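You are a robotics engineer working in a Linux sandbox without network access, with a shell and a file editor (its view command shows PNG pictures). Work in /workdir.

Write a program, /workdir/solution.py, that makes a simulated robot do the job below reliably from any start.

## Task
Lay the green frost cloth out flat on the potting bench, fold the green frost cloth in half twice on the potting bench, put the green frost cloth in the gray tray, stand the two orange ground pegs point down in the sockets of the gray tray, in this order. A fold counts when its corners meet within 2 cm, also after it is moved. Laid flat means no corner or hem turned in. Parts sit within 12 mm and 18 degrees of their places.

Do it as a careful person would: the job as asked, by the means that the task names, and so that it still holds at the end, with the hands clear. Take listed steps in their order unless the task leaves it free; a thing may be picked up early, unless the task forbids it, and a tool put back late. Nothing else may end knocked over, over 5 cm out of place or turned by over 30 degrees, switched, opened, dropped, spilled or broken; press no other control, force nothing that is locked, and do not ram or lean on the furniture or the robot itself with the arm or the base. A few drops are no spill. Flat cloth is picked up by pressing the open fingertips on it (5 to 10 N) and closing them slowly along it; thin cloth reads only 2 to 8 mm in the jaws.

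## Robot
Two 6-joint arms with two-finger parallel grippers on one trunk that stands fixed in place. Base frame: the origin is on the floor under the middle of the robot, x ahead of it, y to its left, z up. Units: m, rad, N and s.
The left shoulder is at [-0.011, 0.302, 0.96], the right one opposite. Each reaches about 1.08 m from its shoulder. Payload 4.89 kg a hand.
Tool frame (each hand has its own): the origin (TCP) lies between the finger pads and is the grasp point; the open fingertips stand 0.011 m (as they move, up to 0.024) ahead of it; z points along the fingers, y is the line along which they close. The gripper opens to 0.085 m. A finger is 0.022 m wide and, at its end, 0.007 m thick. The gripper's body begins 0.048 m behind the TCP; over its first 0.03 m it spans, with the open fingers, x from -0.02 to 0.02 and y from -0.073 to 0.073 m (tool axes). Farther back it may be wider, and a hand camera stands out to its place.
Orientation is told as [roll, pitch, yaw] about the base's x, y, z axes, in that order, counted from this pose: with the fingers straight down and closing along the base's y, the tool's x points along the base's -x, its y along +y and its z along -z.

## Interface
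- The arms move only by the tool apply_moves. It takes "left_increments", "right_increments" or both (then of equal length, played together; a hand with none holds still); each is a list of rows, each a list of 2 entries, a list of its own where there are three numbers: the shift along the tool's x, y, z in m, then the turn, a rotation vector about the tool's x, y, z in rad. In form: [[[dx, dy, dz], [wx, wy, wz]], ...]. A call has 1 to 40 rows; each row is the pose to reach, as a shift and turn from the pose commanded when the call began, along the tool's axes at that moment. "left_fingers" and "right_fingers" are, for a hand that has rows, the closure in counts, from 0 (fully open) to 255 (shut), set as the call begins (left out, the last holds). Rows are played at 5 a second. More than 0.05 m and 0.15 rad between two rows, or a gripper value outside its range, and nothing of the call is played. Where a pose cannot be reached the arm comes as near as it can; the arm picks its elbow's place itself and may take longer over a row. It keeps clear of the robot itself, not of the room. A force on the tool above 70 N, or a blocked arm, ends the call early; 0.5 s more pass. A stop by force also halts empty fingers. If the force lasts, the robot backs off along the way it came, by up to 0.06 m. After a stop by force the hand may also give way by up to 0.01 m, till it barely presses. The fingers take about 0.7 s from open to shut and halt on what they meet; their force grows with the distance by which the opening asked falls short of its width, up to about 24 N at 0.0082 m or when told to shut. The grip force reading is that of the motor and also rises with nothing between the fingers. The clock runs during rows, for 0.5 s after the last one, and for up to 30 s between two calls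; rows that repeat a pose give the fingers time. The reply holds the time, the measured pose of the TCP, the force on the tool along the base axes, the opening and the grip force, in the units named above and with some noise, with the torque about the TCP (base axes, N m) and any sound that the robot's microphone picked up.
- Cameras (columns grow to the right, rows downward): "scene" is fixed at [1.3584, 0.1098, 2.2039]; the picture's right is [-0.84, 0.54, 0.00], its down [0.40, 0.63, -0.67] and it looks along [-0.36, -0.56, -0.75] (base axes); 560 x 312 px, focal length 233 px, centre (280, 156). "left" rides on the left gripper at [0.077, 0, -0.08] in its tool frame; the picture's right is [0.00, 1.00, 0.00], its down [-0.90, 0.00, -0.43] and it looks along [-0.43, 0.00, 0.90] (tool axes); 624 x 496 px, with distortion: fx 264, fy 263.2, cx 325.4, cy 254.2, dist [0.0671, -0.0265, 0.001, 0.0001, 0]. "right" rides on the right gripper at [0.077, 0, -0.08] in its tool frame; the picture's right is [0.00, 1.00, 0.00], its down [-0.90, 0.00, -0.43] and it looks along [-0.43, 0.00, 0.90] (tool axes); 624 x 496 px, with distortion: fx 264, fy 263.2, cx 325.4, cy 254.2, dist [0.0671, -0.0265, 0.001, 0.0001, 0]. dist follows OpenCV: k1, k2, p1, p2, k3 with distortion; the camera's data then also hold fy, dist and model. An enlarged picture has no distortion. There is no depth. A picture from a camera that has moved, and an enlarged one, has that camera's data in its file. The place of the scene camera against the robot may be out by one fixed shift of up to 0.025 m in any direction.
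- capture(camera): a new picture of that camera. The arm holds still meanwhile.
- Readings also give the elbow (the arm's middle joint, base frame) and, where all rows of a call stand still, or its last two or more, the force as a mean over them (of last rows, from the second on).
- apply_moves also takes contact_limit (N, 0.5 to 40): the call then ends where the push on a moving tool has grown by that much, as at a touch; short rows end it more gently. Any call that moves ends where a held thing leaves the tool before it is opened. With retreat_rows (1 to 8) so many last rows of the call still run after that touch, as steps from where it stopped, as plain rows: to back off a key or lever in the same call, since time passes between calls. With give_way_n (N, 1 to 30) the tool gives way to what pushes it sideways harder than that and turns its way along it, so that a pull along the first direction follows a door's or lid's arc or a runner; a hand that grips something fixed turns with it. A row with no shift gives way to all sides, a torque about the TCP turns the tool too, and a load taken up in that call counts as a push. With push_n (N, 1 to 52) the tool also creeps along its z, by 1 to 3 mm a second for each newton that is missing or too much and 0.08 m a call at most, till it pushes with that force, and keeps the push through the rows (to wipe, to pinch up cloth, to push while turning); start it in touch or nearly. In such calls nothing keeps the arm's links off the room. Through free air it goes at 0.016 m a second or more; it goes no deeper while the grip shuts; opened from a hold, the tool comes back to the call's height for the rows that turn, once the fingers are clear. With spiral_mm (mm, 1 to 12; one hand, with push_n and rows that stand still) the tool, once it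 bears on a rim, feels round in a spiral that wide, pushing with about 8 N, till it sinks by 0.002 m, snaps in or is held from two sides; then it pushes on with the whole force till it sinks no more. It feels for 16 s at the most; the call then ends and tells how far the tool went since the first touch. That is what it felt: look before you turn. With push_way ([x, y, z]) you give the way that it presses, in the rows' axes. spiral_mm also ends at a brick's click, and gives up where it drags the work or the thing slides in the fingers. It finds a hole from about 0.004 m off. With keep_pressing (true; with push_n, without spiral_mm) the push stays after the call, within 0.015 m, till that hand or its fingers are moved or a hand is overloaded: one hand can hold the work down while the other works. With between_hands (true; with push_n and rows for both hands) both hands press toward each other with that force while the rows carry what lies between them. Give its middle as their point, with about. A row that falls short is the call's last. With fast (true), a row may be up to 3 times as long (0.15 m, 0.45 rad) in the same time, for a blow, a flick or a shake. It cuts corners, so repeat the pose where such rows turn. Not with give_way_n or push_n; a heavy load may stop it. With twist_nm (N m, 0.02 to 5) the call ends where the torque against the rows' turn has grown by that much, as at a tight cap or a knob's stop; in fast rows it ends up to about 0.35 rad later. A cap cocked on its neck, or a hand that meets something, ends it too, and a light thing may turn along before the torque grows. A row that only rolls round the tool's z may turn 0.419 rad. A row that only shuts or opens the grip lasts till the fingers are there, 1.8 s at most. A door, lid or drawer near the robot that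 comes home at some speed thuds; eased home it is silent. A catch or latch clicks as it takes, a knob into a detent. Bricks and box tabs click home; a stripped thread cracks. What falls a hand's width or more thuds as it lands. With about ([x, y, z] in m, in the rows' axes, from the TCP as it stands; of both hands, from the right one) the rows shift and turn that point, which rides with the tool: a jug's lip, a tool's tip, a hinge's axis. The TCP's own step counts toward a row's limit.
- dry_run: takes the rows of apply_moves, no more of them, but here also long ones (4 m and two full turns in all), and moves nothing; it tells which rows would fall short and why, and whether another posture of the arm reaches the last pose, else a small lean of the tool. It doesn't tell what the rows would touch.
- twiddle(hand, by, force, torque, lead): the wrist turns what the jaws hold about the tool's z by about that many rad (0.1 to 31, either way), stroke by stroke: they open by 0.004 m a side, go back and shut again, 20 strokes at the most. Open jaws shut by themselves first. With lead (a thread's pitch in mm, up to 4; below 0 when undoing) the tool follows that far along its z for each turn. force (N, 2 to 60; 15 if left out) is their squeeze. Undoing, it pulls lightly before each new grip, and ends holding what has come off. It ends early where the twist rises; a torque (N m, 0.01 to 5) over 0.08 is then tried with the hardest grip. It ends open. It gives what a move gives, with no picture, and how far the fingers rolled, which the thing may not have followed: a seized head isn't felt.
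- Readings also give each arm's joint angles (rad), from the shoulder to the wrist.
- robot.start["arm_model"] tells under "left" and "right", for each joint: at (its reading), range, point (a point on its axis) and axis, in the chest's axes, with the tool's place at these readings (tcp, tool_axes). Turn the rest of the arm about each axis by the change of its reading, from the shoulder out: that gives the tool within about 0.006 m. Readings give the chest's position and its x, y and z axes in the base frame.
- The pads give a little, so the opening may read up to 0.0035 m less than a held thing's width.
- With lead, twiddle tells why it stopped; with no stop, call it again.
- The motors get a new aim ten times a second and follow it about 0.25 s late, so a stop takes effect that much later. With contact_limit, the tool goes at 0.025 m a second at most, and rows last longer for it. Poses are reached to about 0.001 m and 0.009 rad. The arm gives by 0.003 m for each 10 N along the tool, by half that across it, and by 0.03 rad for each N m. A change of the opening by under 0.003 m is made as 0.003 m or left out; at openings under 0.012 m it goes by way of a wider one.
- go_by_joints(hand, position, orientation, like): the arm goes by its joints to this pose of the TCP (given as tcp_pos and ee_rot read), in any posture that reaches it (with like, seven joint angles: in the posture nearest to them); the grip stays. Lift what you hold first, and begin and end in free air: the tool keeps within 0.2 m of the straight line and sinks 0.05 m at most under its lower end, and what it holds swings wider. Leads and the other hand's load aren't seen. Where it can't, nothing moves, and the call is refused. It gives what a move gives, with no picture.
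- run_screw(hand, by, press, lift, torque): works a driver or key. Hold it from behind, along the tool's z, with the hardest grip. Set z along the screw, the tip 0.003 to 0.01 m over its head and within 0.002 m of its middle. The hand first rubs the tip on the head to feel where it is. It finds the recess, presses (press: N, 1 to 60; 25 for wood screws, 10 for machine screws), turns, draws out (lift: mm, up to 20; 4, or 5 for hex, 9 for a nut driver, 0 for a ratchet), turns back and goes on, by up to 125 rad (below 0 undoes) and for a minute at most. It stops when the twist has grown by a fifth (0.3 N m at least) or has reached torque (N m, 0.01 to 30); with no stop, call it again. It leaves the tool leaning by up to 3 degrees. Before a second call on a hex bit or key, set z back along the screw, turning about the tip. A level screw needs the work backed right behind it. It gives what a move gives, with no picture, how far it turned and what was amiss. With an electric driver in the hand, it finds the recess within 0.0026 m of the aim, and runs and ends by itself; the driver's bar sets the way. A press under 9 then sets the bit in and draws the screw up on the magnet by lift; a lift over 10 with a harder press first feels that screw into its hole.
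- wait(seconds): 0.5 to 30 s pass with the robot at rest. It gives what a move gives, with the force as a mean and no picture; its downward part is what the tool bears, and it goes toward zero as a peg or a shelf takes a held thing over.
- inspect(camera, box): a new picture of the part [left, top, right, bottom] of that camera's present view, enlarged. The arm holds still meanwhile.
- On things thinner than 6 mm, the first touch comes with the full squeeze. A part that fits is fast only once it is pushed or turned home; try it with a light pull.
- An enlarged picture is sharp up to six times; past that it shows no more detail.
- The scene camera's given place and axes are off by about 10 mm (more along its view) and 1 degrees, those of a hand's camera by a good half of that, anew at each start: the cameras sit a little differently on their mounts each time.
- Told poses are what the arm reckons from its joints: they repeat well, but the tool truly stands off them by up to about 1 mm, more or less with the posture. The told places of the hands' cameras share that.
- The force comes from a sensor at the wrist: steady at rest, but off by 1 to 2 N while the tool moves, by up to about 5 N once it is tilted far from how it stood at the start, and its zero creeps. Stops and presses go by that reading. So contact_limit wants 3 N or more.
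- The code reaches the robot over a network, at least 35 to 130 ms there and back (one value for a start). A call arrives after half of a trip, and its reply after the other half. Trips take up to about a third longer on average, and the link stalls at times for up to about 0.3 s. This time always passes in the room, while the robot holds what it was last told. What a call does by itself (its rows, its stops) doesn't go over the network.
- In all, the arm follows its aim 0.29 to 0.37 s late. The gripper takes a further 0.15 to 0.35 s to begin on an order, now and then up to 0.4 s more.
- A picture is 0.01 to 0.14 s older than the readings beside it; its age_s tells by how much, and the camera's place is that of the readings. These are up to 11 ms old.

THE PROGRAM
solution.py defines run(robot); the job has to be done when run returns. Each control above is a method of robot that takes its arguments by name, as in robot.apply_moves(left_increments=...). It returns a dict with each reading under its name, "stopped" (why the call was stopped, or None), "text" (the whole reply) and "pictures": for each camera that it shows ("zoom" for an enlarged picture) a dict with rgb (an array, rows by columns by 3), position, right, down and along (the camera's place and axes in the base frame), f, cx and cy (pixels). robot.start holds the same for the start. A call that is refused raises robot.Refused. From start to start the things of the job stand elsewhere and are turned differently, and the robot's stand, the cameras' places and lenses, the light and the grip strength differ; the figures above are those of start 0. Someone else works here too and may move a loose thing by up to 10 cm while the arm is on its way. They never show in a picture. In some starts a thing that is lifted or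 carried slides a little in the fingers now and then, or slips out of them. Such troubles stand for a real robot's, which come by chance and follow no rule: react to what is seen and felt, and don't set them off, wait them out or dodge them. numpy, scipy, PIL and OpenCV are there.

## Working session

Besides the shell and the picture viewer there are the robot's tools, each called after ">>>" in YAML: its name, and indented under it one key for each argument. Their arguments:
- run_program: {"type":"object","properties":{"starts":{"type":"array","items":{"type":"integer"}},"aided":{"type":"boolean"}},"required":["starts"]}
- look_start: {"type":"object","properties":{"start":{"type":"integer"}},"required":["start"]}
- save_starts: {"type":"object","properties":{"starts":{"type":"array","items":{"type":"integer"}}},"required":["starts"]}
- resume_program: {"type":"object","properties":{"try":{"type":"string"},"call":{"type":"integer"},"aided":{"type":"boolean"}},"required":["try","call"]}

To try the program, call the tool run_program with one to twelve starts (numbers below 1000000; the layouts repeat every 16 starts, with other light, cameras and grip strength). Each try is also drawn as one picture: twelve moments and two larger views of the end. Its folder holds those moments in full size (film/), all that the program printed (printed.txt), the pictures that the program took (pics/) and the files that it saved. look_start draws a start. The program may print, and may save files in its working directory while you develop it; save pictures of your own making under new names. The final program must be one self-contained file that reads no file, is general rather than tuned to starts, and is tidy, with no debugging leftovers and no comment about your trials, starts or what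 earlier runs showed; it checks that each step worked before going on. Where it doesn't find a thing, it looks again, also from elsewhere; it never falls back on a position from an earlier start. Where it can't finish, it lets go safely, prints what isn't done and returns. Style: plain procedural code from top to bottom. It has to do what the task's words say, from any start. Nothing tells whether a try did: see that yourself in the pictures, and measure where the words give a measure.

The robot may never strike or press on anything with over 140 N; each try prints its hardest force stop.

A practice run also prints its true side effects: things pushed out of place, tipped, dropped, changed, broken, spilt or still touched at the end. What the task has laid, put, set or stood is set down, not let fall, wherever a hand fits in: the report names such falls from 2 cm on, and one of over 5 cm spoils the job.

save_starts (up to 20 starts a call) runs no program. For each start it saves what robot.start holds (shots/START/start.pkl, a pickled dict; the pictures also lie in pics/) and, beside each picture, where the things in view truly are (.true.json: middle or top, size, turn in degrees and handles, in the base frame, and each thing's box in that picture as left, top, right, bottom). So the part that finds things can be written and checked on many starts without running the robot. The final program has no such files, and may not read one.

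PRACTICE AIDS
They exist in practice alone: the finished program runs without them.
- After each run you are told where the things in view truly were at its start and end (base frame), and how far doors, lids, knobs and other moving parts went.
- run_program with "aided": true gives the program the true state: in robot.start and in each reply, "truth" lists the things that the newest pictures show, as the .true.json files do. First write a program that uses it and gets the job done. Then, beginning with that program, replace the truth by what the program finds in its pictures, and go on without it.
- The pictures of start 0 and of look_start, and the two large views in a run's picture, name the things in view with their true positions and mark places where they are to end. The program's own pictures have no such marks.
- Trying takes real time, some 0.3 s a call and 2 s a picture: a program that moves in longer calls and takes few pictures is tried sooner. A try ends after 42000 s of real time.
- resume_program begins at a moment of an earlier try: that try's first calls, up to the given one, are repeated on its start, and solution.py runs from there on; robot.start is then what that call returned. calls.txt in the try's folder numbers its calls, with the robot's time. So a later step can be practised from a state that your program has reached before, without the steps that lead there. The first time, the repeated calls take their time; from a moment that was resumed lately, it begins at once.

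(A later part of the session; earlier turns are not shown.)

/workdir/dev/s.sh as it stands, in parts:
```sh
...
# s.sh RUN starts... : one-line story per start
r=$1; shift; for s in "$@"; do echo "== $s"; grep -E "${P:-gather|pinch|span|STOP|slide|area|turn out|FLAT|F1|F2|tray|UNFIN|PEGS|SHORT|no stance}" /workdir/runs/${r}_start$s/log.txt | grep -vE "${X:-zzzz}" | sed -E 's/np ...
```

```bash
cd /workdir; awk '$1>=240 && $1<=352' runs/091_start32/log.txt | grep -v "over open" | sed -E 's/np.float64//g; s/ +/ /g' | cut -c1-150;  awk '$1>=756 && $1<=900' runs/091_start32/log.txt | grep -v "over open" | sed -E 's/np.float64//g; s/ +/ /g' | cut -c1-150; echo; awk '$1>=615 && $1<=725' runs/091_start41/log.txt | grep -v "over open" | sed -E 's/np.float64//g; s/ +/ /g' | cut -c1-170
```

```text
 242 area 0.97 gaps [3, 3, 6, 8] dent 6 T 0.97
 242 FLAT box [[-264,-222],[98,-194],[143,-646],[-230,-662]] sides [363. 455. 374. 441.] gaps [3, 3, 6, 8] dent 6 area 0.965
 255 pinch right 0.0 0.0023 k3 157 p4
 266 pinch left 0.0 0.0 k0 178 p3
 270 RESULT False
 276 area 0.93 gaps [3, 4, 6, 7] dent 9 T 0.94
 285 slide [ 0.069 -0.276] [0.053 0.008] [0. 0.2 0. ] [-3.5, -1.3, 6.1] p4
 289 area 0.97 gaps [4, 5, 4, 8] dent 6 T 0.98
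 289 FLAT box [[-231,-201],[146,-190],[133,-646],[-210,-657]] sides [377. 456. 343. 457.] gaps [4, 5, 4, 8] dent 6 area 0.973
 297 slide [-0.196 -0.429] [-0.032 0. ] [ 0. -0. 0.] [2.6, -0.2, 4.1] p4
 314 pinch right 0.0 0.0023 k3 154 p3
 326 pinch left 0.0 0.002 k0 171 p2 p6
 331 hang open 0.13 [[-312,-222,15],[-306,-223,14],[-291,-673,38],[-341,-651,40]]
 349 FOLD box [[-296,-220],[-134,-216],[-96,-650],[-284,-675]] sides [161. 436. 189. 455.] gaps [5, 2, 4, 5] dent 21 area 0.448
 349 RESULT False
 350 area 0.45
 758 area 0.99 gaps [1, 7, 6, 5] dent 5 T 1.0
 758 FLAT box [[-235,-192],[135,-187],[150,-641],[-228,-643]] sides [370. 454. 378. 451.] gaps [1, 7, 6, 5] dent 5 area 0.995
 766 slide [-0.206 -0.417] [-0.032 0. ] [ 0. -0. 0.] [2.6, -0.1, 5.7] p6
 782 pinch right 0.0 0.0026 k3 162 p3
 793 pinch left 0.0 0.0 k1 179 p4
 797 RESULT False
 803 area 0.93 gaps [0, 10, 6, 6] dent 16 T 0.94
 811 slide [ 0.079 -0.561] [ 0.035 -0.001] [-0. 0.2 0. ] [-2.2, 0.0, 4.7] p4
 814 area 0.99 gaps [2, 7, 5, 5] dent 7 T 0.99
 814 FLAT box [[-248,-205],[113,-187],[148,-642],[-227,-656]] sides [362. 456. 375. 452.] gaps [2, 7, 5, 5] dent 7 area 0.986
 828 pinch right 0.0 0.0023 k3 163 p4
 839 pinch left 0.0 0.0 k1 173 p3
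 842 RESULT False
 848 area 0.94 gaps [1, 6, 6, 6] dent 12 T 0.94
 856 slide [ 0.096 -0.615] [0.041 0.003] [0. 0.3 0. ] [-2.8, 0.3, 4.2] p3
 860 area 0.99 gaps [1, 9, 6, 5] dent 7 T 0.99
 860 FLAT box [[-243,-217],[120,-188],[170,-639],[-206,-669]] sides [364. 454. 377. 454.] gaps [1, 9, 6, 5] dent 7 area 0.988
 874 pinch right 0.0 0.0023 k3 163 p3
 884 pinch left 0.0 0.0 k1 164 p3
 888 RESULT False
 894 area 0.93 gaps [0, 7, 5, 6] dent 10 T 0.93

 618 area 1.00 gaps [6, 3, 2, 4] dent 5 T 1.0
 618 FLAT box [[-237,-155],[139,-186],[101,-638],[-271,-608]] sides [378. 453. 373. 455.] gaps [6, 3, 2, 4] dent 5 area 1.003
 627 slide [-0.22 -0.382] [-0.05 0. ] [ 0. -0. 0.] [-9.0, 5.0, 26.3] p2 p3
 644 slide [-0.22 -0.381] [-0.05 0. ] [-0. -0. 0.] [1.9, -1.9, 5.6] p3 p2 p5
 658 STOP stopped in row 1 (right hand): the force on the tool passed its limit at 82 N (the readings are from after the
 662 slide [-0.22 -0.379] [-0.05 0. ] [ 0. -0. 0.] [-0.2, 0.1, 0.7] p1 p1 p-10 p1 p19 p2 p4
 676 STOP stopped in row 1 (right hand): the force on the tool passed its limit at 119 N (the readings are from after th
 679 slide [-0.22 -0.379] [-0.05 0. ] [-0. -0. 0.] [-1.6, 0.5, 14.6] p1 p2 p0 p13
 694 STOP stopped in row 1 (right hand): the force on the tool passed its limit at 82 N (the readings are from after the
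 697 slide [-0.22 -0.379] [-0.05 0. ] [ 0. -0. 0.] [-1.4, 0.7, 0.4] p2 p49 p1 p0 p-1 p6
 715 slide [-0.22 -0.379] [-0.05 0. ] [-0. -0. 0.] [1.7, -1.6, 5.1] p5 p2 p5
 723 RESULT False
```

```bash
cd /workdir; wc -l dev/*.py | tail -50
```

```text
    24 dev/mock4.py
    17 dev/montage.py
   195 dev/pegs.py
   146 dev/pegs_089.py
     9 dev/show.py
    16 dev/t1.py
    10 dev/t10.py
     7 dev/t11.py
     9 dev/t12.py
    22 dev/t13.py
    10 dev/t14.py
     7 dev/t15.py
    32 dev/t2.py
    14 dev/t3.py
    15 dev/t4.py
    12 dev/t5.py
    24 dev/t6.py
    16 dev/t7.py
    16 dev/t8.py
     6 dev/t9.py
    24 dev/x1.py
     2 dev/x10.py
     2 dev/x11.py
    49 dev/x12.py
    17 dev/x13.py
    12 dev/x14.py
    21 dev/x15.py
    20 dev/x16.py
    26 dev/x17.py
    34 dev/x18.py
    17 dev/x19.py
    48 dev/x2.py
    27 dev/x20.py
    27 dev/x21.py
     9 dev/x22.py
    48 dev/x23.py
    21 dev/x24.py
    24 dev/x25.py
    36 dev/x26.py
    17 dev/x27.py
    54 dev/x28.py
    23 dev/x29.py
    28 dev/x3.py
    38 dev/x4.py
    33 dev/x5.py
    18 dev/x6.py
    18 dev/x7.py
    25 dev/x8.py
    14 dev/x9.py
  9066 total
```

>>> save_starts:
  starts: [0]

```text
shots/0: start.pkl, pics/000_scene.true.json, pics/000_right.true.json, pics/000_left.true.json
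```

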